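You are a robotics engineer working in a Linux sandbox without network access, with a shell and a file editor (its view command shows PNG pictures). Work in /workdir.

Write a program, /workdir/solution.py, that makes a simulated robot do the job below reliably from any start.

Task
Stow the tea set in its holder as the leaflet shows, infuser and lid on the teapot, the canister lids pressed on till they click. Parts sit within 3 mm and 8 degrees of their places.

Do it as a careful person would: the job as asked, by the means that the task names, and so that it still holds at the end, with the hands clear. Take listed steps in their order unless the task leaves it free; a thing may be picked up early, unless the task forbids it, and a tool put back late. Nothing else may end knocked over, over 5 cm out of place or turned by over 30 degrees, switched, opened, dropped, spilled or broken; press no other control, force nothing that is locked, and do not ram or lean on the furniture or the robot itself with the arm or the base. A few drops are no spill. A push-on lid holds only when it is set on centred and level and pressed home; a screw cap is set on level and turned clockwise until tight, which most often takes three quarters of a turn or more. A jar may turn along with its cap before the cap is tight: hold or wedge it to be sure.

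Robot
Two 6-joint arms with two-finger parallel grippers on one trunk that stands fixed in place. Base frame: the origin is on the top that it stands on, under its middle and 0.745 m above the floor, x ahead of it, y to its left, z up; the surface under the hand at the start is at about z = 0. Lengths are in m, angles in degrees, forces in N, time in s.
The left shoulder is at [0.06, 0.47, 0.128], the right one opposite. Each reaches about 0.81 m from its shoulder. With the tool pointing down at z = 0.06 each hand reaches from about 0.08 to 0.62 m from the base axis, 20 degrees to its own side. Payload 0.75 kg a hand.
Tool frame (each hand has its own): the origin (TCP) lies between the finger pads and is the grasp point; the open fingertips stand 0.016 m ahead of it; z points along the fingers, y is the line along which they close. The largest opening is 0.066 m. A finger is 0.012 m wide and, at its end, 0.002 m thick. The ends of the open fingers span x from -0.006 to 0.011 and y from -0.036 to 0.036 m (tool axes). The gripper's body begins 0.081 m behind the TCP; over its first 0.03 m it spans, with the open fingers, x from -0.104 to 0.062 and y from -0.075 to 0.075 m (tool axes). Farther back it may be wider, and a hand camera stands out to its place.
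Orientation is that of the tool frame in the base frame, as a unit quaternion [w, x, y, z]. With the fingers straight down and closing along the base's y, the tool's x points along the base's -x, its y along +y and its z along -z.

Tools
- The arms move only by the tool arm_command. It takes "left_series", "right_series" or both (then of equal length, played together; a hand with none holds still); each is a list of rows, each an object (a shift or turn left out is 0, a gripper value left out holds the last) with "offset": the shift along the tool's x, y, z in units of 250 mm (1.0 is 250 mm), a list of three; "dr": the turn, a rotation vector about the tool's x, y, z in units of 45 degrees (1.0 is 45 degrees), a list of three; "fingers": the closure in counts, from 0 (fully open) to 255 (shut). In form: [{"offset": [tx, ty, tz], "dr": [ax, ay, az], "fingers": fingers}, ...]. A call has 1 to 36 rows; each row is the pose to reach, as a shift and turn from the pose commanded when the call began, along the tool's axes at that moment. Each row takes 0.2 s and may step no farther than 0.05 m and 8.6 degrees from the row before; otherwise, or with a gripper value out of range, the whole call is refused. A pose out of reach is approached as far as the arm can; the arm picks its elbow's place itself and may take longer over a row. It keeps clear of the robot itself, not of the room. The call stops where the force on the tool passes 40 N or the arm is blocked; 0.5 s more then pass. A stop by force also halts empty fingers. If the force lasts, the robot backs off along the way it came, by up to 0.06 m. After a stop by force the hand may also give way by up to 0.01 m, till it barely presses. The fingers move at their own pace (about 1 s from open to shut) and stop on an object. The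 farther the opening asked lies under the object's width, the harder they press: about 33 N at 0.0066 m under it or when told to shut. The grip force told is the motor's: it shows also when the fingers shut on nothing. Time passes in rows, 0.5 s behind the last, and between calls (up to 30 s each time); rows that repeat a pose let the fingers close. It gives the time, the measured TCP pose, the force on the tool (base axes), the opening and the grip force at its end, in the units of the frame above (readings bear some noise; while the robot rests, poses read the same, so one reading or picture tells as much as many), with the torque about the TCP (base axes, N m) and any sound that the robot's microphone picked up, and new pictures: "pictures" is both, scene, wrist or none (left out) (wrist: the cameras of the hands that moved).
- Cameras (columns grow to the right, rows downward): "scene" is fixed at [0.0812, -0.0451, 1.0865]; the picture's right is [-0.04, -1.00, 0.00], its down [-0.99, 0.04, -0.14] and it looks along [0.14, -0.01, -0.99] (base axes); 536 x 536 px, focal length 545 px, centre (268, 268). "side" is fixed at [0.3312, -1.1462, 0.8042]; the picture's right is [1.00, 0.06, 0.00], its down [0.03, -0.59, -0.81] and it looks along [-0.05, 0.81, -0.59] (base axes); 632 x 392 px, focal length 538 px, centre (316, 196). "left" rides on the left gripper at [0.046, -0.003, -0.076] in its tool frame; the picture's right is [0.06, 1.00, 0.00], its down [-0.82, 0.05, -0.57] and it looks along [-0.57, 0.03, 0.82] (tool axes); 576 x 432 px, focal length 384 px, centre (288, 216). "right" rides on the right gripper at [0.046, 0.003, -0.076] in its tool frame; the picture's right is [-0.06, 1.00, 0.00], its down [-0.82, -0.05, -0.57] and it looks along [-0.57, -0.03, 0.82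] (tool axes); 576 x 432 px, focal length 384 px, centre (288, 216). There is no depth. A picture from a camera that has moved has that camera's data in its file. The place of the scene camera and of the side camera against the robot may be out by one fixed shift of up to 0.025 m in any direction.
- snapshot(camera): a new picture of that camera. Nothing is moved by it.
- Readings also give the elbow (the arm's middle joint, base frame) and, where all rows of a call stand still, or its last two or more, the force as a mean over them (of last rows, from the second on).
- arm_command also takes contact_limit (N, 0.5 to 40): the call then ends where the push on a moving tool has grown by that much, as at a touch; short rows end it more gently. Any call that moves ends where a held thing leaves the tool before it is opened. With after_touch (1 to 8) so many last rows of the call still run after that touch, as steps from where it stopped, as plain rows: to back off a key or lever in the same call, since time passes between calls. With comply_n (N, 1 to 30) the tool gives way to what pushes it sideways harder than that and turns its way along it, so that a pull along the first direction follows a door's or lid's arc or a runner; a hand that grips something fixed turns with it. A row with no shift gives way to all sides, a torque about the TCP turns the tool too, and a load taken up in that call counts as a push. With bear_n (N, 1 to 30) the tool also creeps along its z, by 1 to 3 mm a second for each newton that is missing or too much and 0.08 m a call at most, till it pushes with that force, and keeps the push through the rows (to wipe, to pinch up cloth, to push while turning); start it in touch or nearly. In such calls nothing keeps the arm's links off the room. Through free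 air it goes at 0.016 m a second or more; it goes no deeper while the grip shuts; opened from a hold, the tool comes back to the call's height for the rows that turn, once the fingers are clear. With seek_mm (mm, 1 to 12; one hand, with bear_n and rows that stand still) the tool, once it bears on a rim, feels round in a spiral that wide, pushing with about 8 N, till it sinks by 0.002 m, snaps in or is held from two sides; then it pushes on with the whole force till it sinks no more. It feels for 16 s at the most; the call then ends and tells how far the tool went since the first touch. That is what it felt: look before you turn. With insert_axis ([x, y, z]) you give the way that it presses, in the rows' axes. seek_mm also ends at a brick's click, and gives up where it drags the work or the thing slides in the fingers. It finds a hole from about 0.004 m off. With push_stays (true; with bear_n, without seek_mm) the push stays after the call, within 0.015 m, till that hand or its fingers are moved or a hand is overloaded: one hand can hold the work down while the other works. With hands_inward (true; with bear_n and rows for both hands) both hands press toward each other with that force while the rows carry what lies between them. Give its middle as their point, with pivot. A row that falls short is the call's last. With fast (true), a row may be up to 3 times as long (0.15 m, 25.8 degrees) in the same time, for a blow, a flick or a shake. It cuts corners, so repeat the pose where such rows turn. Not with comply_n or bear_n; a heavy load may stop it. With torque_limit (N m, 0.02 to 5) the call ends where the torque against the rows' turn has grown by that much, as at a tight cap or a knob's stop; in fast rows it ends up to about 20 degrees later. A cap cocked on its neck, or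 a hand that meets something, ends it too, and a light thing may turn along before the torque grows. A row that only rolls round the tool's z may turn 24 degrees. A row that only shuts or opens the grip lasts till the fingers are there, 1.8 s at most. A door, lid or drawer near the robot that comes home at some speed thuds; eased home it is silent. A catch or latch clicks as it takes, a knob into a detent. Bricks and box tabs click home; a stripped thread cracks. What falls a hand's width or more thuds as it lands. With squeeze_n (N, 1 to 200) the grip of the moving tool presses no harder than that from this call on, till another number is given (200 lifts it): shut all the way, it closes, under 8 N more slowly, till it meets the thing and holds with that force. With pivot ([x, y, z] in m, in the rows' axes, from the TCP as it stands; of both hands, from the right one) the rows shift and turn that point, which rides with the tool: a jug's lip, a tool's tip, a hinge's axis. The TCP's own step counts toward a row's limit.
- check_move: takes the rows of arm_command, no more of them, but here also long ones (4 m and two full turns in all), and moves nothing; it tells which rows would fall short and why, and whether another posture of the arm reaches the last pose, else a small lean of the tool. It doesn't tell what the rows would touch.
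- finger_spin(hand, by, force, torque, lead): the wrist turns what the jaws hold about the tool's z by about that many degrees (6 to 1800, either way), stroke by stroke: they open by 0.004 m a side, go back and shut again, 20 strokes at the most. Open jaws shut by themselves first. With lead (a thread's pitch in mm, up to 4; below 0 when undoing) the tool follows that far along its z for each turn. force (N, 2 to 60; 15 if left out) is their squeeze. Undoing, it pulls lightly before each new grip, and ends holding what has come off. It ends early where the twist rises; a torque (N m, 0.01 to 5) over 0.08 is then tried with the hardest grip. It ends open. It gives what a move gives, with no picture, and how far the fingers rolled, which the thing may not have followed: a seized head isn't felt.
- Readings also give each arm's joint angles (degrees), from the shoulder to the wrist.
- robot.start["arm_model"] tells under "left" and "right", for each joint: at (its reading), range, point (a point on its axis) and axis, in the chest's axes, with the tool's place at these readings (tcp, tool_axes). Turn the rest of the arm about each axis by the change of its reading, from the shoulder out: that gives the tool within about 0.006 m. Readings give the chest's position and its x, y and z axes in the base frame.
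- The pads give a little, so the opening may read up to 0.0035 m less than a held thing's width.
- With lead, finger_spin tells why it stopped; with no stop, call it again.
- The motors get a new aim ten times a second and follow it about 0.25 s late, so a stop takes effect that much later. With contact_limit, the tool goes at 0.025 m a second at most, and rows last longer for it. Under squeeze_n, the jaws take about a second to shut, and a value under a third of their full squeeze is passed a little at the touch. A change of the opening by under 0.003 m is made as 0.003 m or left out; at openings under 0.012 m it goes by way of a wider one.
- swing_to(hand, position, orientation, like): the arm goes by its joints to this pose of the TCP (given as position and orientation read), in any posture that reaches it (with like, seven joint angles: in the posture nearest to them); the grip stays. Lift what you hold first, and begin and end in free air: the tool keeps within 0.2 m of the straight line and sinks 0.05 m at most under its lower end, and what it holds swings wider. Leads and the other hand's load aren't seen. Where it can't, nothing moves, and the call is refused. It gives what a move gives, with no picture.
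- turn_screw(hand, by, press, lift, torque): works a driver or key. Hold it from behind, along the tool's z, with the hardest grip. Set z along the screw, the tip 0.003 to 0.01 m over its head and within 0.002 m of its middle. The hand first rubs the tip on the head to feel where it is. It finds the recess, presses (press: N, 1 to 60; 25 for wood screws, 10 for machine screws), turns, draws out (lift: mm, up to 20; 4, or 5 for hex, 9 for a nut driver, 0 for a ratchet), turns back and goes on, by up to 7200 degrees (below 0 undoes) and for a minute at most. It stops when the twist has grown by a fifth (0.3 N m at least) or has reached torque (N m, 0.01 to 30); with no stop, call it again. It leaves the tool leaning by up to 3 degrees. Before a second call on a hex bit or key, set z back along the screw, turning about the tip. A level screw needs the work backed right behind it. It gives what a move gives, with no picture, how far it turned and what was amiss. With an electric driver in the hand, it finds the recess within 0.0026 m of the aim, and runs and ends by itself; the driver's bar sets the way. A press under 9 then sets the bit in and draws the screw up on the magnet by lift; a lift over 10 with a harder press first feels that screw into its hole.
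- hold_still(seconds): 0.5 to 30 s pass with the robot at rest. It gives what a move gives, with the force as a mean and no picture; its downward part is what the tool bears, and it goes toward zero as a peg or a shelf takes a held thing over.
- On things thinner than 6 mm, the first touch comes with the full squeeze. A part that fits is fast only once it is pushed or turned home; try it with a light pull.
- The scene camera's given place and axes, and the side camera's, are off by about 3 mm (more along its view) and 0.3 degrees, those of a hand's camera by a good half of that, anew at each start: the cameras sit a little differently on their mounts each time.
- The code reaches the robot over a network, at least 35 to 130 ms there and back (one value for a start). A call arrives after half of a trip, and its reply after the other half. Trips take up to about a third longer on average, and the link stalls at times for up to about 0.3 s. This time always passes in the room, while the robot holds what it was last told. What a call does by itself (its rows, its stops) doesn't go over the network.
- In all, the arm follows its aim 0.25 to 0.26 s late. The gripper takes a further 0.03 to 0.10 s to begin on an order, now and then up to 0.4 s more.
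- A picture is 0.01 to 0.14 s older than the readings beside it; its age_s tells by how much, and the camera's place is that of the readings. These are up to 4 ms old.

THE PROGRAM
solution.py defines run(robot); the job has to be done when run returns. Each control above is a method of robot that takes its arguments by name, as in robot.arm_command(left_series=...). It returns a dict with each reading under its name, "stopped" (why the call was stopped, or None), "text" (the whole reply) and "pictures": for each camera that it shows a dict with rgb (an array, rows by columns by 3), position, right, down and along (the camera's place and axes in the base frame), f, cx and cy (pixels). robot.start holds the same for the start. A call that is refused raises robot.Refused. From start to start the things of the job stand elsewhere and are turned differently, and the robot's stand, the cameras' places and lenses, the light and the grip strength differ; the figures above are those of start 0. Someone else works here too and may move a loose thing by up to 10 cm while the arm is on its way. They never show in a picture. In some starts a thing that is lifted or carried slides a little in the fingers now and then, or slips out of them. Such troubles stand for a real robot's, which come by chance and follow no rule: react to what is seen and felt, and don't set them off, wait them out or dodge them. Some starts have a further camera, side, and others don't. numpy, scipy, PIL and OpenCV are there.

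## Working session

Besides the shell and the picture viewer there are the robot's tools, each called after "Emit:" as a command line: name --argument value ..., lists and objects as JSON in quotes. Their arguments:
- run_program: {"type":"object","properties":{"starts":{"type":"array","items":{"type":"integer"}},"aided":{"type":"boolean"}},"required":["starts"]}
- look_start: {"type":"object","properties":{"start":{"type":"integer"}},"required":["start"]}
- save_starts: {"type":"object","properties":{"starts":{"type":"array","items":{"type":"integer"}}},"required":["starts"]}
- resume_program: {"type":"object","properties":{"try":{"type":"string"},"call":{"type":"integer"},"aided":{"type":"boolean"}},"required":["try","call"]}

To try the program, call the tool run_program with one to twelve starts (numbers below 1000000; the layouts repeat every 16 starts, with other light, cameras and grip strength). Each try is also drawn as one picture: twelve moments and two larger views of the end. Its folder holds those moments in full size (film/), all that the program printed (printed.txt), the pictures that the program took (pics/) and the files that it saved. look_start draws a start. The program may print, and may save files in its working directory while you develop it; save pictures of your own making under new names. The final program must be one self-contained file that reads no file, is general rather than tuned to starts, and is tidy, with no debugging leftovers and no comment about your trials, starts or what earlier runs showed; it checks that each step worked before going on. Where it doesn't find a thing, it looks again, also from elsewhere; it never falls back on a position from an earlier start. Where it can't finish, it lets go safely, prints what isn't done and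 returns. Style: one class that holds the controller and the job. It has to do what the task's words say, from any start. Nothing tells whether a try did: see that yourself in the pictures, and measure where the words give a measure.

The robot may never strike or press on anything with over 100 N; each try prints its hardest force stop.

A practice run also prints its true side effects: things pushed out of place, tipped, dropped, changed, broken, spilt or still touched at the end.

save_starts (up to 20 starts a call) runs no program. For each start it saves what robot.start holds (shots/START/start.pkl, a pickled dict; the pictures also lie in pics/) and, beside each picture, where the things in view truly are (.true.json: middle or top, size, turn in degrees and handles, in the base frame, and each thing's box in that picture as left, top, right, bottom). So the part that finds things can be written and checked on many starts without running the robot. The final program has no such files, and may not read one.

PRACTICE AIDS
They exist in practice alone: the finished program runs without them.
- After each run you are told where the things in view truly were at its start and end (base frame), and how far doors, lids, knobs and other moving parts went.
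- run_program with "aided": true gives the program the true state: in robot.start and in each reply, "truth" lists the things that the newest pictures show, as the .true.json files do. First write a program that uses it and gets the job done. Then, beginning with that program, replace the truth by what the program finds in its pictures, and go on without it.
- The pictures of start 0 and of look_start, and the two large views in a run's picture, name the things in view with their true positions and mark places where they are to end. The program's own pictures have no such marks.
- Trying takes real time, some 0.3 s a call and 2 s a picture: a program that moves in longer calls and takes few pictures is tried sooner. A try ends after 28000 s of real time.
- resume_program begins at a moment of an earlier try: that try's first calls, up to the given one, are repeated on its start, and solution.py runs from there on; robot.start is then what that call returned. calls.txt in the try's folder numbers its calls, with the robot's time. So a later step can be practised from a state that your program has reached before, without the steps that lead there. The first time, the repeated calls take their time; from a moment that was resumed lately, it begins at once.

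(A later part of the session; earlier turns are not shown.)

```bash
cd /workdir; ls; wc -l src/*.py; cat dev/build.py; cat src/a_geometry.py src/b_shapes.py
```

```text
dev
mont.py
pics
runs
shots
solution.py
src
src_021
src_022
src_025
start0
tt.py
v
   231 src/a_geometry.py
   126 src/b_shapes.py
   149 src/c_edges.py
   101 src/d_kinds.py
   140 src/e_room.py
   214 src/f_finding.py
   443 src/g_class.py
   366 src/h_handling.py
   126 src/i_job.py
     4 src/z_run.py
  1900 total
import sys,glob
parts=[open(f).read() for f in sorted(glob.glob('/workdir/src/[a-y]_*.py'))]
extra=[open(f'/workdir/dev/{n}.py').read() for n in sys.argv[1:]]
open('/workdir/solution.py','w').write(''.join(parts)+('\n'.join(extra) if extra else open('/workdir/src/z_run.py').read()))
"""Stows a tea set in its holder with two soft arms, guided by the hand cameras.

The scene camera finds the things. The holder's pockets then serve as a calibration target that
tells where each hand truly is. Every thing is located again from close by before it is gripped,
measured in the hand, and lined up over its place before it is lowered.
Lengths are in metres; angles are in radians unless a name or a comment says degrees.
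"""
import itertools
from collections import Counter
from contextlib import suppress
from types import SimpleNamespace

import cv2
import numpy as np
from numpy.linalg import inv, norm
from scipy.optimize import least_squares
from scipy.spatial.transform import Rotation

MM = 0.001
DEG = np.pi / 180
HANDS = ("left", "right")
UP = np.array([0.0, 0.0, 1.0])


class Record(SimpleNamespace):
    """Named values; a record equals only itself."""
    __eq__, __ne__, __hash__ = object.__eq__, object.__ne__, object.__hash__


# ------------------------------------------------------------------------------------ geometry

def frame(position=(0, 0, 0), rotation=np.eye(3)):
    pose = np.eye(4)
    pose[:3, :3], pose[:3, 3] = rotation, position
    return pose


def about_y(angle):
    c, s = np.cos(angle), np.sin(angle)
    return np.array([[c, 0, s], [0, 1, 0], [-s, 0, c]])


def about_z(angle):
    c, s = np.cos(angle), np.sin(angle)
    return np.array([[c, -s, 0], [s, c, 0], [0, 0, 1]])


def standing(x, y, z=0.0, yaw=0.0):
    return frame((x, y, z), about_z(yaw))


def raised(pose, height):
    return frame(height * UP) @ pose


def carried(pose, points):
    return np.asarray(points) @ pose[:3, :3].T + pose[:3, 3]


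def rotation_of(vector):
    return cv2.Rodrigues(np.asarray(vector, float))[0]


def vector_of(rotation):
    return Rotation.from_matrix(rotation).as_rotvec()


def twisted(pose, twist, pivot):
    """The pose shifted by twist[:3] and turned by twist[3:] about the pivot."""
    rotation = rotation_of(twist[3:])
    return frame(pivot + twist[:3] - rotation @ pivot, rotation) @ pose


def between(start, end, share):
    turn = rotation_of(share * vector_of(start[:3, :3].T @ end[:3, :3]))
    return frame(start[:3, 3] + share * (end[:3, 3] - start[:3, 3]), start[:3, :3] @ turn)


def yaw_of(pose):
    return np.arctan2(pose[1, 0] - pose[0, 1], pose[0, 0] + pose[1, 1])


def laid_flat(pose, height=0.0):
    return standing(*pose[:2, 3], height, yaw_of(pose))


def tilt_of(pose):
    return np.arccos(np.clip(pose[2, 2], -1, 1))


def apart(a, b):
    """Level distance between two poses."""
    return norm(a[:2, 3] - b[:2, 3])


def unlike(a, b, shift=0.03, turn=20 * DEG):
    """How far two poses differ, in units of so much shift and turn."""
    return np.hypot(norm(a[:3, 3] - b[:3, 3]) / shift, norm(vector_of(a[:3, :3].T @ b[:3, :3])) / turn)


def wrapped(angle):
    return (angle + np.pi) % (2 * np.pi) - np.pi


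def unit(vectors):
    return vectors / np.maximum(norm(vectors, axis=-1, keepdims=True), 1e-12)


def heading_of(tool):
    return np.arctan2(-tool[0, 1], tool[1, 1])


def pointing_down(heading, lean=0.0):
    """Tool axes with the camera looking along `heading` and the fingers leaning that way."""
    return about_z(heading) @ about_y(np.pi - lean)


# ---------------------------------------------------------------------------------- kinematics

UPPER_ARM, FOREARM, HAND_LENGTH = np.hypot(0.3, 0.06), 0.3, 0.1997
ELBOW_BEND = np.arctan2(0.06, 0.3)
SHOULDER = {"left": np.array([0.06, 0.47, 0.128]), "right": np.array([0.06, -0.47, 0.128])}
# Plans keep to the easy range of the joints; the moves that carry them out may use the full range.
EASY_RANGE = DEG * np.array([[-130, 130], [-98, 66], [28, 172], [-100, 100], [12, 121], [-168, 168]])
FULL_RANGE = DEG * np.array([[-140, 140], [-101, 69], [15, 176], [-110, 110], [8, 125], [-174, 174]])


def forward(hand, joints):
    """Tool pose for the joints: waist, shoulder, elbow, forearm roll, wrist pitch, wrist roll."""
    waist = about_z(joints[0])
    forearm = waist @ about_y(joints[1] + joints[2])
    tool = forearm @ about_z(joints[3]) @ about_y(joints[4]) @ about_z(joints[5])
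    elbow = SHOULDER[hand] + UPPER_ARM * waist @ about_y(joints[1] + ELBOW_BEND)[:, 2]
    return frame(elbow + FOREARM * forearm[:, 2] + HAND_LENGTH * tool[:, 2], tool)


def inverse(hand, pose):
    """Joints for a tool pose, elbow up; a pose beyond reach gives the stretched arm."""
    wrist = pose[:3, 3] - HAND_LENGTH * pose[:3, 2] - SHOULDER[hand]
    cosine = (wrist @ wrist - UPPER_ARM ** 2 - FOREARM ** 2) / (2 * UPPER_ARM * FOREARM)
    bend = np.arccos(np.clip(cosine, -1, 1))
    waist = np.arctan2(wrist[1], wrist[0])
    upper = (np.arctan2(np.hypot(wrist[0], wrist[1]), wrist[2])
             - np.arctan2(FOREARM * np.sin(bend), UPPER_ARM + FOREARM * np.cos(bend)))
    rest = (about_z(waist) @ about_y(upper + bend)).T @ pose[:3, :3]
    return np.array([waist, upper - ELBOW_BEND, bend + ELBOW_BEND, np.arctan2(rest[1, 2], rest[0, 2]),
                     np.arccos(np.clip(rest[2, 2], -1, 1)), np.arctan2(rest[2, 1], -rest[2, 0])])


def in_range(joints, limits=EASY_RANGE):
    return bool(np.all(joints > limits[:, 0]) and np.all(joints < limits[:, 1]))


def sag(hand, joints):
    """How far gravity pulls each joint beyond its aim."""
    upper, fore = np.sin(joints[1] + ELBOW_BEND), np.sin(joints[1] + joints[2])
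    outward = forward(hand, joints)[:3, 2] @ about_z(joints[0])[:, 0]
    return DEG * np.array([0, 0.7 * upper + 0.75 * fore, 0.55 * fore, 0, 0.8 * outward, 0])


FRICTION = DEG * np.array([0.25, 0.65, 0.55, 0.28, 0.15, 0.45])
# For each joint: how briskly its aim crosses the friction when it turns back, and how much of its last miss is made up.
BRISKNESS, TRUST = np.array([1.2, 20, 20, 1.2, 20, 1.2]), np.array([1, 0.5, 0.5, 1, 0.5, 1])
# How far into its friction the aim of a resting joint may lie; beyond that, the heavy ones creep.
SLACK = np.array([1, 0.3, 0.3, 1, 1, 1])
# An arm's error: six joint offsets, six joint gains, the shift and turn of its base, the turn of its camera.
ERROR_SPREAD = np.r_[DEG * np.array([1.5, 1.5, 1.5, 4, 3, 3]), [0.7 * DEG] * 6, 0.015, 0.015, 0.005,
                     DEG * np.array([0.7, 0.7, 0.7]), [0.25 * DEG] * 3]


def true_tool(hand, joints, error):
    joints = joints + error[:6] + error[6:12] * np.sin(joints - [0, 0, 1.5, 0, 1.5, 0])
    return twisted(forward(hand, joints), error[12:18], SHOULDER[hand])


def true_joints(hand, pose, error, rounds=2):
    """The joint readings at which the tool truly has this pose."""
    base = twisted(np.eye(4), error[12:18], SHOULDER[hand])
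    wanted = joints = inverse(hand, inv(base) @ pose)
    for _ in range(rounds):
        joints = wanted - error[:6] - error[6:12] * np.sin(joints - [0, 0, 1.5, 0, 1.5, 0])
    return joints


def lifted(arm, pose, height):
    """The pose raised, and drawn toward the shoulder where the arm would have to stretch too far."""
    pose, inward = raised(pose, height), unit((SHOULDER[arm.hand] - pose[:3, 3]) * (1, 1, 0))
    for _ in range(25 if height > 0 else 0):
        if true_joints(arm.hand, pose, arm.error)[2] > EASY_RANGE[2, 0]:
            break
        pose = frame(0.004 * inward) @ pose
    return pose


def eased(way, start, end, stride):
    """Poses along way(0..1) that start and end softly and lie no farther apart than the stride."""
    probes = [start] + [way(share) for share in (0.25, 0.5, 0.75)] + [end]
    length = sum(max(norm(b[:3, 3] - a[:3, 3]) / stride, norm(vector_of(a[:3, :3].T @ b[:3, :3])) / (7 * DEG))
                 for a, b in zip(probes, probes[1:]))
    count = int(np.ceil(length)) + (3 if length > 1 else 1)
    speeds = np.minimum(np.minimum(np.arange(count) + 1, count - np.arange(count)), 3)
    return [way(share) for share in np.cumsum(speeds) / speeds.sum()]


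def straight(start, end, stride=0.03):
    return eased(lambda share: between(start, end, share), start, end, stride)


def swing(hand, start, end, pull):
    """A way round the shoulder, drawn in by `pull` at its middle; the wrist keeps within its turn."""
    def polar(pose):
        x, y, z = pose[:3, 3] - SHOULDER[hand]
        bearing, heading = np.arctan2(y, x), heading_of(pose)
        return np.array([np.hypot(x, y), bearing, z, wrapped(heading - bearing)]), frame(
            rotation=about_z(-heading) @ pose[:3, :3])

    (first, first_lean), (last, last_lean) = polar(start), polar(end)

    def way(share):
        radius, bearing, z, turn = first + share * (last - first)
        radius -= pull * np.sin(np.pi * share)
        return frame(SHOULDER[hand] + (radius * np.cos(bearing), radius * np.sin(bearing), z),
                     about_z(bearing + turn)) @ between(first_lean, last_lean, share)

    return eased(way, start, end, 0.035)


def by_joints(hand, start, end):
    """A way on which all joints turn evenly."""
    first, last = inverse(hand, start), inverse(hand, end)
    return eased(lambda share: forward(hand, first + share * (last - first)), start, end, 0.035)

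# -------------------------------------------------------------------------------------- shapes
# An outline is a pair of arrays, edge points and their tangents, for a given place of the eye.

def ring_edges(radius, height, count, centre=(0, 0)):
    angles = (np.arange(count) + 0.5) * 2 * np.pi / count
    c, s = np.cos(angles), np.sin(angles)
    return np.c_[centre[0] + radius * c, centre[1] + radius * s, np.full(count, height)], np.c_[-s, c, 0 * c]


def line_edges(corners, spacing):
    """Points along a polyline, clear of its corners."""
    points, tangents = [], []
    for start, end in zip(corners, corners[1:]):
        count = max(1, round(norm(end - start) / spacing))
        points.append(start + np.outer((np.arange(count) + 0.5) / count, end - start))
        tangents.append(np.tile(unit(end - start), (count, 1)))
    return np.vstack(points), np.vstack(tangents)


def joined(outlines):
    return np.vstack([points for points, _ in outlines]), np.vstack([tangents for _, tangents in outlines])


def turned_shape(profile, rings, tubes=(), lip=None, hollow=(0, 0)):
    """A body of revolution from its outer profile and the rings that always show, as (radius, height) in mm.

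    The clearest ring comes first. Tubes (handle, spout) are rows of x, z and radius. A lip moves that
    ring outward: at so many degrees from x, by so many mm. The underside may be hollow: so wide and so high.
    """
    def ring(radius, height):
        return ring_edges(radius, height, round(radius / MM * 2.2))

    profile, creases = MM * np.array(profile, float), [ring(*row) for row in MM * np.array(rings, float)]
    wall, way = line_edges(np.c_[profile, 0 * profile[:, 0]], 3 * MM)
    slopes = unit(np.diff(np.vstack([(0, 0), profile]), axis=0))
    bends = [(ring(*corner), below, above) for corner, below, above in zip(profile, slopes, slopes[1:])
             if below[0] * above[1] - below[1] * above[0] > 0.01 and corner[1] not in MM * np.array(rings)[:, 1]]
    if lip:
        half = np.r_[0:30:1.5, 30:181:6]
        angles = np.r_[-half[:0:-1], half]
        corners = [about_z(angle * DEG) @ (rings[0][0] + np.interp(abs(angle), *lip), 0, rings[0][1]) for angle in angles]
        creases[0] = line_edges(MM * np.array(corners), 3 * MM)
    axes = [line_edges(MM * np.insert(np.array(tube, float), 1, 0, 1), 3 * MM) for tube in tubes]

    def outline(eye):
        pieces = list(creases)
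        for (points, tangents), *sides in bends:
            out = np.c_[unit(points[:, :2]), 0 * points[:, 2]]
            below, above = (((eye - points) * (out * slope[1] - UP * slope[0])).sum(1) > 0 for slope in sides)
            pieces.append((points[below != above], tangents[below != above]))
        cosine = (wall[:, 0] - (wall[:, 1] - eye[2]) * way[:, 0] / np.maximum(way[:, 1], 1e-6)) / np.hypot(*eye[:2])
        grazed = (abs(cosine) < 0.98) & (np.arange(len(wall)) % (1 + int(2 * abs(unit(eye)[2]) ** 4)) == 0)
        for side in (1, -1):
            angles = np.arctan2(eye[1], eye[0]) + side * np.arccos(cosine[grazed])
            out = np.c_[np.cos(angles), np.sin(angles), 0 * angles]
            points = out * wall[grazed, :1] + UP * wall[grazed, 1:2]
            pieces.append((points, np.cross(unit(eye - points), out * way[grazed, 1:2] - UP * way[grazed, :1])))
            for middle, along in axes:
                flank = unit(np.cross(along[:, :3], eye - middle[:, :3]))
                pieces.append((middle[:, :3] + side * middle[:, 3:] * flank, unit(along[:, :3])))
        points, tangents = joined(pieces)
        ray = points[:, None] + unit(eye - points)[:, None] * MM * np.array([1.5, 3, 5, 8, 12, 17, 23, 30, 40])[:, None]
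        solid = np.interp(ray[..., 2], profile[:, 1], profile[:, 0], left=0, right=0) - 0.2 * MM
        radii = np.hypot(ray[..., 0], ray[..., 1])
        shown = ~np.any((radii < solid) & ((radii > hollow[0] * MM) | (ray[..., 2] > hollow[1] * MM)), 1)
        shown[:sum(len(points) for points, _ in creases)] |= bool(lip) and eye[2] > profile[-1, 1]
        return points[shown], tangents[shown]

    body = np.vstack([ring_edges(radius, height, 16)[0] for radius, height in profile])
    return Record(outline=outline, rising=False, body=body, hull=np.vstack([body] + [middle[:, :3] for middle, _ in axes]),
                  radius=profile[:, 0].max(), height=profile[-1, 1], ring=MM * np.array(rings[0]))


HOLDER_TOP = 0.030
HOLDER_HALF = np.array([0.118, 0.165])
HOLDER_CORNERS = np.array([(x, y, z) for x in np.linspace(-0.118, 0.118, 9) for y in np.linspace(-0.165, 0.165, 9)
                           for z in (0, HOLDER_TOP)])
ROW_Y = (0.111, 0.037, -0.037, -0.111)
POCKETS = {"black canister": (0.076, 0.130, 0.02177), "teapot": (0.076, 0.048, 0.0314),
           "pitcher": (0.076, -0.051, 0.02527), "gold canister": (0.076, -0.130, 0.02177),
           **{f"aroma cup {n}": (0.011, y, 0.01633) for n, y in enumerate(ROW_Y)},
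           **{f"tasting cup {n}": (-0.049, y, 0.02396) for n, y in enumerate(ROW_Y)}}


def holder_shape(filled=()):
    """The edges of the holder's top, without the filled pockets; the wood lies to their right."""
    def cut(*corners, spacing=3.5 * MM):
        return line_edges(np.array([(x * MM, y * MM, HOLDER_TOP) for x, y in corners]), spacing)

    pieces = [ring_edges(radius, HOLDER_TOP, round(radius / MM * 1.8), (x, y))
              for name, (x, y, radius) in POCKETS.items() if name != "teapot" and name not in filled]
    if "teapot" not in filled:
        corners = [(76 + 31.4 * np.cos(a), 48 + 31.4 * np.sin(a)) for a in DEG * np.arange(-60, 241, 30)]
        pieces += [cut(*corners), cut((71.4, 16), (71.4, -7.6), (80.6, -7.6), (80.6, 16))]
    if "tongs" not in filled:
        pieces.append(cut((-91.2, 71.25), (-100.8, 71.25), (-107.8, -71.25), (-84.2, -71.25), (-91.2, 71.25)))
    sides = (((118, 148), (118, -148)), ((101, -165), (-101, -165)), ((-118, -148), (-118, 148)), ((-101, 165), (101, 165)))
    edges = joined(pieces + [cut(*side, spacing=6 * MM) for side in sides])
    return Record(outline=lambda eye: edges, rising=True)


def flat_shape(*polylines, spacing, rising):
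    edges = joined([line_edges(MM * np.array(corners, float), MM * spacing) for corners in polylines])
    return Record(outline=lambda eye: edges, rising=rising)


def on_fingers(points, opening):
    """Points of a finger (mm; y counts outward from its pad) on both fingers, in tool axes."""
    points = MM * np.array(points, float) + (0, opening / 2, 0)
    return points, points * (1, -1, 1)


def fingers_shape(opening):
    edges = joined([line_edges(side, 2 * MM) for corners in (
        [(8.3, 0.1, 16), (-1.6, 0.1, 16), (-20, 5.2, -35)], [(8.3, 4.2, 14), (12.2, 12.1, -5)])
        for side in on_fingers(corners, opening)])
    return Record(outline=lambda eye: edges, rising=False)


FINGER_BLADE = [(8.3, 0, 16), (-1.6, 0, 16), (8, 3.4, 16), (-20, 5.2, -35), (19.5, 27, -41), (16, 6, -41), (-20, 27, -35)]
FINGER_BASE = [(x, y, z) for x, z in ((21, -40), (26, -46), (28, -60), (-20, -40)) for y in (7, 70)]
LEAFLET_HALF, LEAFLET_LENGTH, LEAFLET_LEAN = 0.21, 0.31, 27.5 * DEG
LEAFLET_CORNERS = np.array([(up * np.sin(LEAFLET_LEAN), side * LEAFLET_HALF, up * np.cos(LEAFLET_LEAN))
                            for up, side in ((0, 1), (LEAFLET_LENGTH, 1), (LEAFLET_LENGTH, -1), (0, -1))])
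```

```bash
cd /workdir; cat src/c_edges.py src/d_kinds.py
```

```text
# ------------------------------------------------------------------------------- edge matching

def camera_pose(picture):
    u, _, v = np.linalg.svd(np.array([picture["right"], picture["down"], picture["along"]], float).T)
    return frame(picture["position"], u @ v)


def make_view(picture, pose):
    """A picture made ready for matching, taken from `pose`."""
    rgb = cv2.GaussianBlur(picture["rgb"].astype(np.float32), (0, 0), 0.7)
    return Record(rgb=rgb, pose=pose, f=picture["f"], centre=np.array([picture["cx"], picture["cy"]], float),
                  hidden=np.zeros(rgb.shape[:2], np.uint8), strength=None)


def project(view, points):
    local = (np.asarray(points) - view.pose[:3, 3]) @ view.pose[:3, :3]
    return view.centre + view.f * local[..., :2] / np.maximum(local[..., 2:], 0.005)


def on_level(view, pixels, height):
    """Where the rays through the pixels meet a level plane."""
    flat = (np.asarray(pixels, float) - view.centre) / view.f
    rays = np.concatenate([flat, np.ones(flat.shape[:-1] + (1,))], -1) @ view.pose[:3, :3].T
    return view.pose[:3, 3] + rays * (height - view.pose[2, 3]) / np.minimum(rays[..., 2:], -1e-3)


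def sample(image, pixels):
    """Bilinear samples of an image at a two-dimensional array of pixels."""
    return cv2.remap(image, (pixels - 0.5).astype(np.float32), None, cv2.INTER_LINEAR,
                     borderMode=cv2.BORDER_REPLICATE)


def in_sight(view, pixels, border=3):
    rows, columns = view.hidden.shape
    u, v = pixels[..., 0], pixels[..., 1]
    inside = (u > border) & (u < columns - border) & (v > border) & (v < rows - border)
    return inside & (view.hidden[np.clip(v, 0, rows - 1).astype(int), np.clip(u, 0, columns - 1).astype(int)] == 0)


def hide(view, points, margin):
    """Marks what lies behind the convex hull of the points as not to be seen."""
    points = points[(points - view.pose[:3, 3]) @ view.pose[:3, 2] > 0.005]
    if len(points):
        hull = cv2.convexHull(np.clip(project(view, points), -20000, 20000).astype(np.int32))
        cv2.fillConvexPoly(view.hidden, hull, 1)
        cv2.polylines(view.hidden, [hull], True, 1, max(2 * margin, 1))


def edge_strength(view):
    """How clearly an edge runs across each of eight directions, 0 to 1, for every pixel."""
    if view.strength is None:
        dx, dy = (cv2.Sobel(np.log(view.rgb + 20), cv2.CV_32F, *order) * 0.375 for order in ((1, 0), (0, 1)))
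        xx, xy, yy = ((a * b).sum(2) for a, b in ((dx, dx), (dx, dy), (dy, dy)))
        maps = []
        for angle in np.arange(8) * np.pi / 8:
            c, s = np.cos(angle), np.sin(angle)
            across, along = c * c * xx + 2 * c * s * xy + s * s * yy, s * s * xx - 2 * c * s * xy + c * c * yy
            maps.append(cv2.GaussianBlur(np.maximum(across - along, 0) / (xx + yy + 0.04), (0, 0), 0.8))
        view.strength = np.array(maps)
    return view.strength


def outline_in(view, shape, pose, pivot):
    """The shape's edge points as pixels, with their normals and their change for a small twist."""
    points, tangents = shape.outline(carried(inv(pose), view.pose[:3, 3]))
    world = carried(pose, points)
    pixels = project(view, world)
    along = unit(project(view, world + 1e-4 * tangents @ pose[:3, :3].T) - pixels)
    motions = [np.broadcast_to(axis, world.shape) for axis in np.eye(3)]
    motions += [np.cross(axis, world - pivot) for axis in np.eye(3)]
    change = np.stack([(project(view, world + 1e-5 * motion) - pixels) / 1e-5 for motion in motions], -1)
    ahead = (world - view.pose[:3, 3]) @ view.pose[:3, 2] > 0.02
    return pixels[ahead], np.c_[-along[:, 1], along[:, 0]][ahead], change[ahead]


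def search_edges(view, shape, spread, pivot):
    """Coarse search within twice the spread for the twist that matches the edges best."""
    pixels, normals, change = outline_in(view, shape, np.eye(4), pivot)
    rows, columns = view.hidden.shape
    near = np.flatnonzero(np.all(abs(pixels - view.centre) < view.centre + 30, 1))
    if len(near) < 12:
        return np.zeros(6)
    near = near[np.linspace(0, len(near) - 1, min(len(near), 110)).astype(int)]
    pixels, normals, change = pixels[near], normals[near], change[near] * spread
    _, sizes, ways = np.linalg.svd(np.einsum("nk,nkj->nj", normals, change), full_matrices=False)
    counts = np.clip(np.round(2 * sizes[:3] / np.sqrt(len(near)) / 1.2), 0, 40).astype(int)
    while np.prod(2 * counts + 1) > 20000:
        counts = counts * 7 // 8
    steps = np.stack(np.meshgrid(*[np.arange(-n, n + 1) * 2 / max(n, 1) for n in counts]), -1).reshape(-1, 3)
    moved = (steps @ (change @ ways[:3].T).reshape(-1, 3).T).astype(np.float32).reshape(len(steps), -1, 2) + pixels
    u, v = np.clip(moved[..., 0], 0, columns - 1).astype(int), np.clip(moved[..., 1], 0, rows - 1).astype(int)
    direction = np.round(np.arctan2(normals[:, 1], normals[:, 0]) * 8 / np.pi).astype(int) % 8
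    score = np.where(in_sight(view, moved), edge_strength(view)[direction, v, u], 0.15).mean(1)
    return steps[np.argmax(score - 0.004 * (steps ** 2).sum(1))] @ ways[:3] * spread


def nearest_edges(view, pixels, normals, reach, rising):
    """Offset and clearness of the edge near each pixel; with `rising`, only where red rises."""
    offsets = np.arange(-reach - 2, reach + 2.01, 0.5)
    profile = sample(view.rgb, pixels[:, None] + offsets[:, None] * normals[:, None])
    step = profile[:, 4:] - profile[:, :-4]
    step = np.maximum(1.7 * step[..., 0], 0) if rising else norm(step, axis=2)
    left, middle, right = step[:, :-2], step[:, 1:-1], step[:, 2:]
    offsets = offsets[3:-3]
    contrast = (middle >= left) * (middle > right) * middle / (profile[:, 3:-3].mean(2) + 20)
    merit = contrast / (contrast + 0.3) * np.exp(-0.5 * (offsets / reach) ** 2)
    best = np.arange(len(pixels)), merit.argmax(1)
    bend = np.minimum(left[best] - 2 * middle[best] + right[best], -1e-6)
    found = offsets[best[1]] + np.clip(0.25 * (left[best] - right[best]) / bend, -0.5, 0.5)
    return found, contrast[best] ** 2 / (contrast[best] ** 2 + 0.1 ** 2)


def fit_edges(view, shape, guess, spread, pivot=None, search=True, reach=4, restarts=0):
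    """Fits the shape's pose to the picture's edges, held to the guess by the spread.

    The spread is a shift (mm) and a turn (degrees) about the pivot, in the shape's own axes. Gives the
    pose, the share of the visible outline that lies on edges and the number of visible points.
    Restarts free a fit that has caught on a neighbouring edge.
    """
    def settle(twist, reach):
        for reach in [r for r in (20, 16, 12, 9, 7, 5, 4, 3, 3, 2, 2) if r <= reach]:
            pixels, normals, change = outline_in(view, shape, twisted(np.eye(4), twist, pivot), pivot + twist[:3])
            seen = in_sight(view, pixels)
            if seen.sum() < 12:
                return Record(pose=guess, support=0.0, merit=-1.0, seen=0)
            slope = np.einsum("nk,nkj->nj", normals[seen], change[seen])
            offsets, clear = nearest_edges(view, pixels[seen], normals[seen], reach, shape.rising)
            step = np.zeros(6)
            for scale in (0.6, 0.4, 0.3):
                weight = 0.5 * clear / (1 + ((offsets - slope @ step) / (scale * reach)) ** 2) ** 2
                step = np.linalg.solve((slope.T * weight) @ slope + np.diag(spread ** -2),
                                       (slope.T * weight) @ offsets - twist / spread ** 2)
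            twist = twist + step
        support = np.mean(clear / (1 + (abs(offsets - slope @ step) / 1.1) ** 4))
        return Record(pose=guess @ twisted(np.eye(4), twist, pivot), support=support, seen=int(seen.sum()),
                      merit=support - 0.006 * np.sum((twist / spread) ** 2), twist=twist, slope=slope * spread)

    spread = np.maximum(np.r_[MM * np.array(spread[:3]), DEG * np.array(spread[3:])], 1e-7)
    pivot = np.zeros(3) if pivot is None else carried(inv(guess), pivot)
    if search:
        edge_strength(view)
    view = Record(**{**vars(view), "pose": inv(guess) @ view.pose})
    best = settle(search_edges(view, shape, spread, pivot) if search else np.zeros(6), reach)
    for number, kick in enumerate(np.random.default_rng(0).normal(size=(restarts * bool(best.seen), 6))):
        scatter = np.linalg.cholesky(inv(best.slope.T @ best.slope / (8 * best.seen) + np.eye(6)))
        fit = settle(best.twist + spread * (scatter @ kick), 4) if number else settle(np.zeros(6), reach)
        best = max(best, fit, key=lambda fit: fit.merit)
    return best


# --------------------------------------------------------------------------------- the tea set

def tongs_shape():
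    """Two tapering slats on edge that meet at -x. Their short ends count as much as a good part of their length."""
    def edge(line, side, height):
        return line_edges(MM * np.array([(x, side * y, height) for x, y in line]), MM * (0.5 if line in ends else 4))

    outer, inner = [(-70, 3.65), (70, 10.85)], [(-42, 0.5), (70, 8.55)]
    ends = [(-70, 0), (-70, 3.3)], [(70, 8.7), (70, 10.7)]
    tops = [edge(line, side, 16) for line in (outer, inner, *ends) for side in (1, -1)]

    def outline(eye):
        if eye[2] < 0.008:
            points, tangents = outline(eye * (1, 1, -1) + 0.0161 * UP)
            return points * (1, 1, -1) + 0.016 * UP, tangents * (1, 1, -1)
        near, steepness = np.copysign(1, eye[1]), (eye[2] - 0.008) / max(abs(eye[1]), MM)
        pieces = tops if steepness > 0.3 else [edge(outer, near, 16)]
        if steepness < 0.7:
            pieces = pieces + [line_edges(MM * np.array([(x, near * y, 0), (x, near * y, 16)]), 1.5 * MM) for x, y in outer]
        return joined(pieces + [edge(outer, near, 0)] * int(abs(eye[1]) > 0.02)
                      + [edge(end, side, 0) for end in ends for side in (1, -1) if eye[0] / MM / end[0][0] > 1.15])

    body = MM * np.array([(x, side * y, z) for x, y in np.linspace(*outer, 15) for side in (1, -1) for z in (0, 16)])
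    return Record(outline=outline, rising=False, body=body, hull=body, radius=0.006, height=0.016, ring=None)


def hold(tip, width, at=(0, 0, 0), roll=0, steepest=140):
    """A way to grip a part (mm and degrees), in axes that may be shifted and rolled about the part's x.

    `tip` is the height of the fingertips, `width` the opening and `steepest` the most that the fingers may lean.
    """
    return Record(tip=tip * MM, width=width * MM, axes=frame(MM * np.array(at), rotation_of((roll * DEG, 0, 0))),
                  steepest=steepest)


def kind(shape, colour, *holds, turns=None, posts=()):
    """How a kind of part looks and is gripped. It goes to its place by the first hold; the others serve after a fall.

    A part that is not round has `turns`, the headings from which it may be gripped (degrees), and `posts`:
    x, radius and top of what juts out (mm).
    """
    return Record(shape=shape, colour=colour, holds=holds, turns=turns, posts=MM * np.array(posts, float).reshape(-1, 3))


TEAPOT = turned_shape([(20, 0), (27.8, 7.9), (29.7, 20.6), (27.7, 34.6), (20, 45)], [(17.76, 45.3)],
                      tubes=[[(28, 33.9, 3.1), (46.6, 39, 3.1), (52.3, 26.5, 3.1), (43.1, 13.2, 3.1), (28, 10.7, 3.1)],
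                             [(-28, 26, 5.7), (-39.1, 30.6, 4.9), (-47.3, 43.5, 3.4)]])
INFUSER = turned_shape([(14, 0), (15.8, 3.5), (15.8, 27.8), (20.35, 27.81), (20.35, 38)],
                       [(14.6, 38), (20.35, 38), (13.35, 36.8)])
TEAPOT_LID = turned_shape([(10.6, 0), (12.2, 1.5), (12.2, 7), (20.65, 7.01), (20.65, 7.3), (5.1, 14.5), (6.55, 16.4),
                           (6.55, 24.2), (4, 26)], [(20.65, 7.3)])
PITCHER = turned_shape([(18, 0), (24.5, 7), (24.7, 26), (21.6, 47.9), (23.35, 60)], [(23.35, 60)],
                       lip=((0, 2, 6, 14, 25, 40), (5.6, 5.4, 4.3, 2.2, 0.6, 0)))
CANISTER = turned_shape([(20.1, 0), (21.4, 1.2), (21.4, 50), (18.4, 50.01), (18.4, 60)], [(17.85, 60), (21.4, 50)])
CANISTER_LID = turned_shape([(22.5, 0), (22.5, 15.3), (21.7, 16.3)], [(21.7, 16.3), (22.5, 0), (20.2, 0), (20.2, 10)],
                            hollow=(20.4, 10.2))
AROMA_CUP = turned_shape([(12.8, 0), (15.5, 5), (16.1, 30), (16.45, 50)], [(13.35, 50), (16.45, 50)])
TASTING_CUP = turned_shape([(16, 0), (22.4, 7.7), (23.7, 22), (24.35, 36)], [(24.35, 36), (21.3, 36)])
# Red and blue against green, in logarithms and relative to the table. White, steel and black are plain.
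TINTS = {"plain": (0.12, -0.08), "green": (-0.05, -0.2), "blue": (-0.12, 0.2), "clay": (0.42, -0.18), "gold": (0.26, -0.55)}
KINDS = {
    "teapot": kind(TEAPOT, "clay", hold(20, 59.5), turns=(0, 15, -15, 30, -30, 180, 165, -165, 150, -150),
                   posts=[(43, 12, 42), (-41, 11, 46)]),
    "infuser": kind(INFUSER, "plain", hold(30.5, 40.5), hold(10, 31.5)),
    "teapot lid": kind(TEAPOT_LID, "clay", hold(15, 13, steepest=60), hold(1, 41)),
    "pitcher": kind(PITCHER, "blue", hold(23, 49), turns=(0, 15, -15, 30, -30, 45, -45, 180, 165, -165, 150, -150, 135, -135)),
    "black canister": kind(CANISTER, "plain", hold(32, 42.5)),
    "gold canister": kind(CANISTER, "gold", hold(32, 42.5)),
    "black lid": kind(CANISTER_LID, "plain", hold(3.5, 45)),
    "gold lid": kind(CANISTER_LID, "gold", hold(3.5, 45)),
    "aroma cup": kind(AROMA_CUP, "plain", hold(32, 32), hold(15, 32)),
    "tasting cup": kind(TASTING_CUP, "green", hold(21, 48)),
    "tongs": kind(tongs_shape(), "clay", hold(8, 14.5), hold(2.5, 16, (-35, -5.5, 8), roll=-90),
                  *[hold(8, 14.5 + x / 10, (x, 0, 0), roll) for x in (-50, 35) for roll in (0, 18, -18)],
                  turns=(0, 180), posts=[(x, 9 + x / 18, 16) for x in range(-63, 64, 14)]),
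}
# The tongs go in heel first: tilted, and a little toward their tips.
TONGS_ENDS, HEEL_FIRST = np.array([(-0.07, 0, 0), (0.07, 0, 0)]), frame((0.0025, 0, 0.0061), about_y(-5 * DEG))


def place(kind, depth, pocket=None, yaw=0, on=None, height=None):
    """A place in a pocket of the holder or `on` another part; the part sinks in by `depth` (mm)."""
    x, y = POCKETS[pocket][:2] if pocket in POCKETS else pocket or (0, 0)
    return Record(kind=kind, depth=depth * MM, on=on,
                  pose=standing(x, y, HOLDER_TOP - depth * MM if on is None else height * MM, yaw * DEG))


# In the leaflet's order.
PLACES = {
    "teapot": place("teapot", 18, "teapot", yaw=-90),
    "infuser": place("infuser", 28, on="teapot", height=17),
    "teapot lid": place("teapot lid", 7, on="infuser", height=31),
    "pitcher": place("pitcher", 18, "pitcher", yaw=-90),
    **{name: place(name, 18, name) for name in ("black canister", "gold canister")},
    **{f"{colour} lid": place(f"{colour} lid", 10, on=f"{colour} canister", height=50) for colour in ("black", "gold")},
    **{f"aroma cup {n}": place("aroma cup", 18, f"aroma cup {n}") for n in range(4)},
    **{f"tasting cup {n}": place("tasting cup", 14, f"tasting cup {n}") for n in range(4)},
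    "tongs": place("tongs", 6, (-0.096, 0), yaw=-90),
}
```

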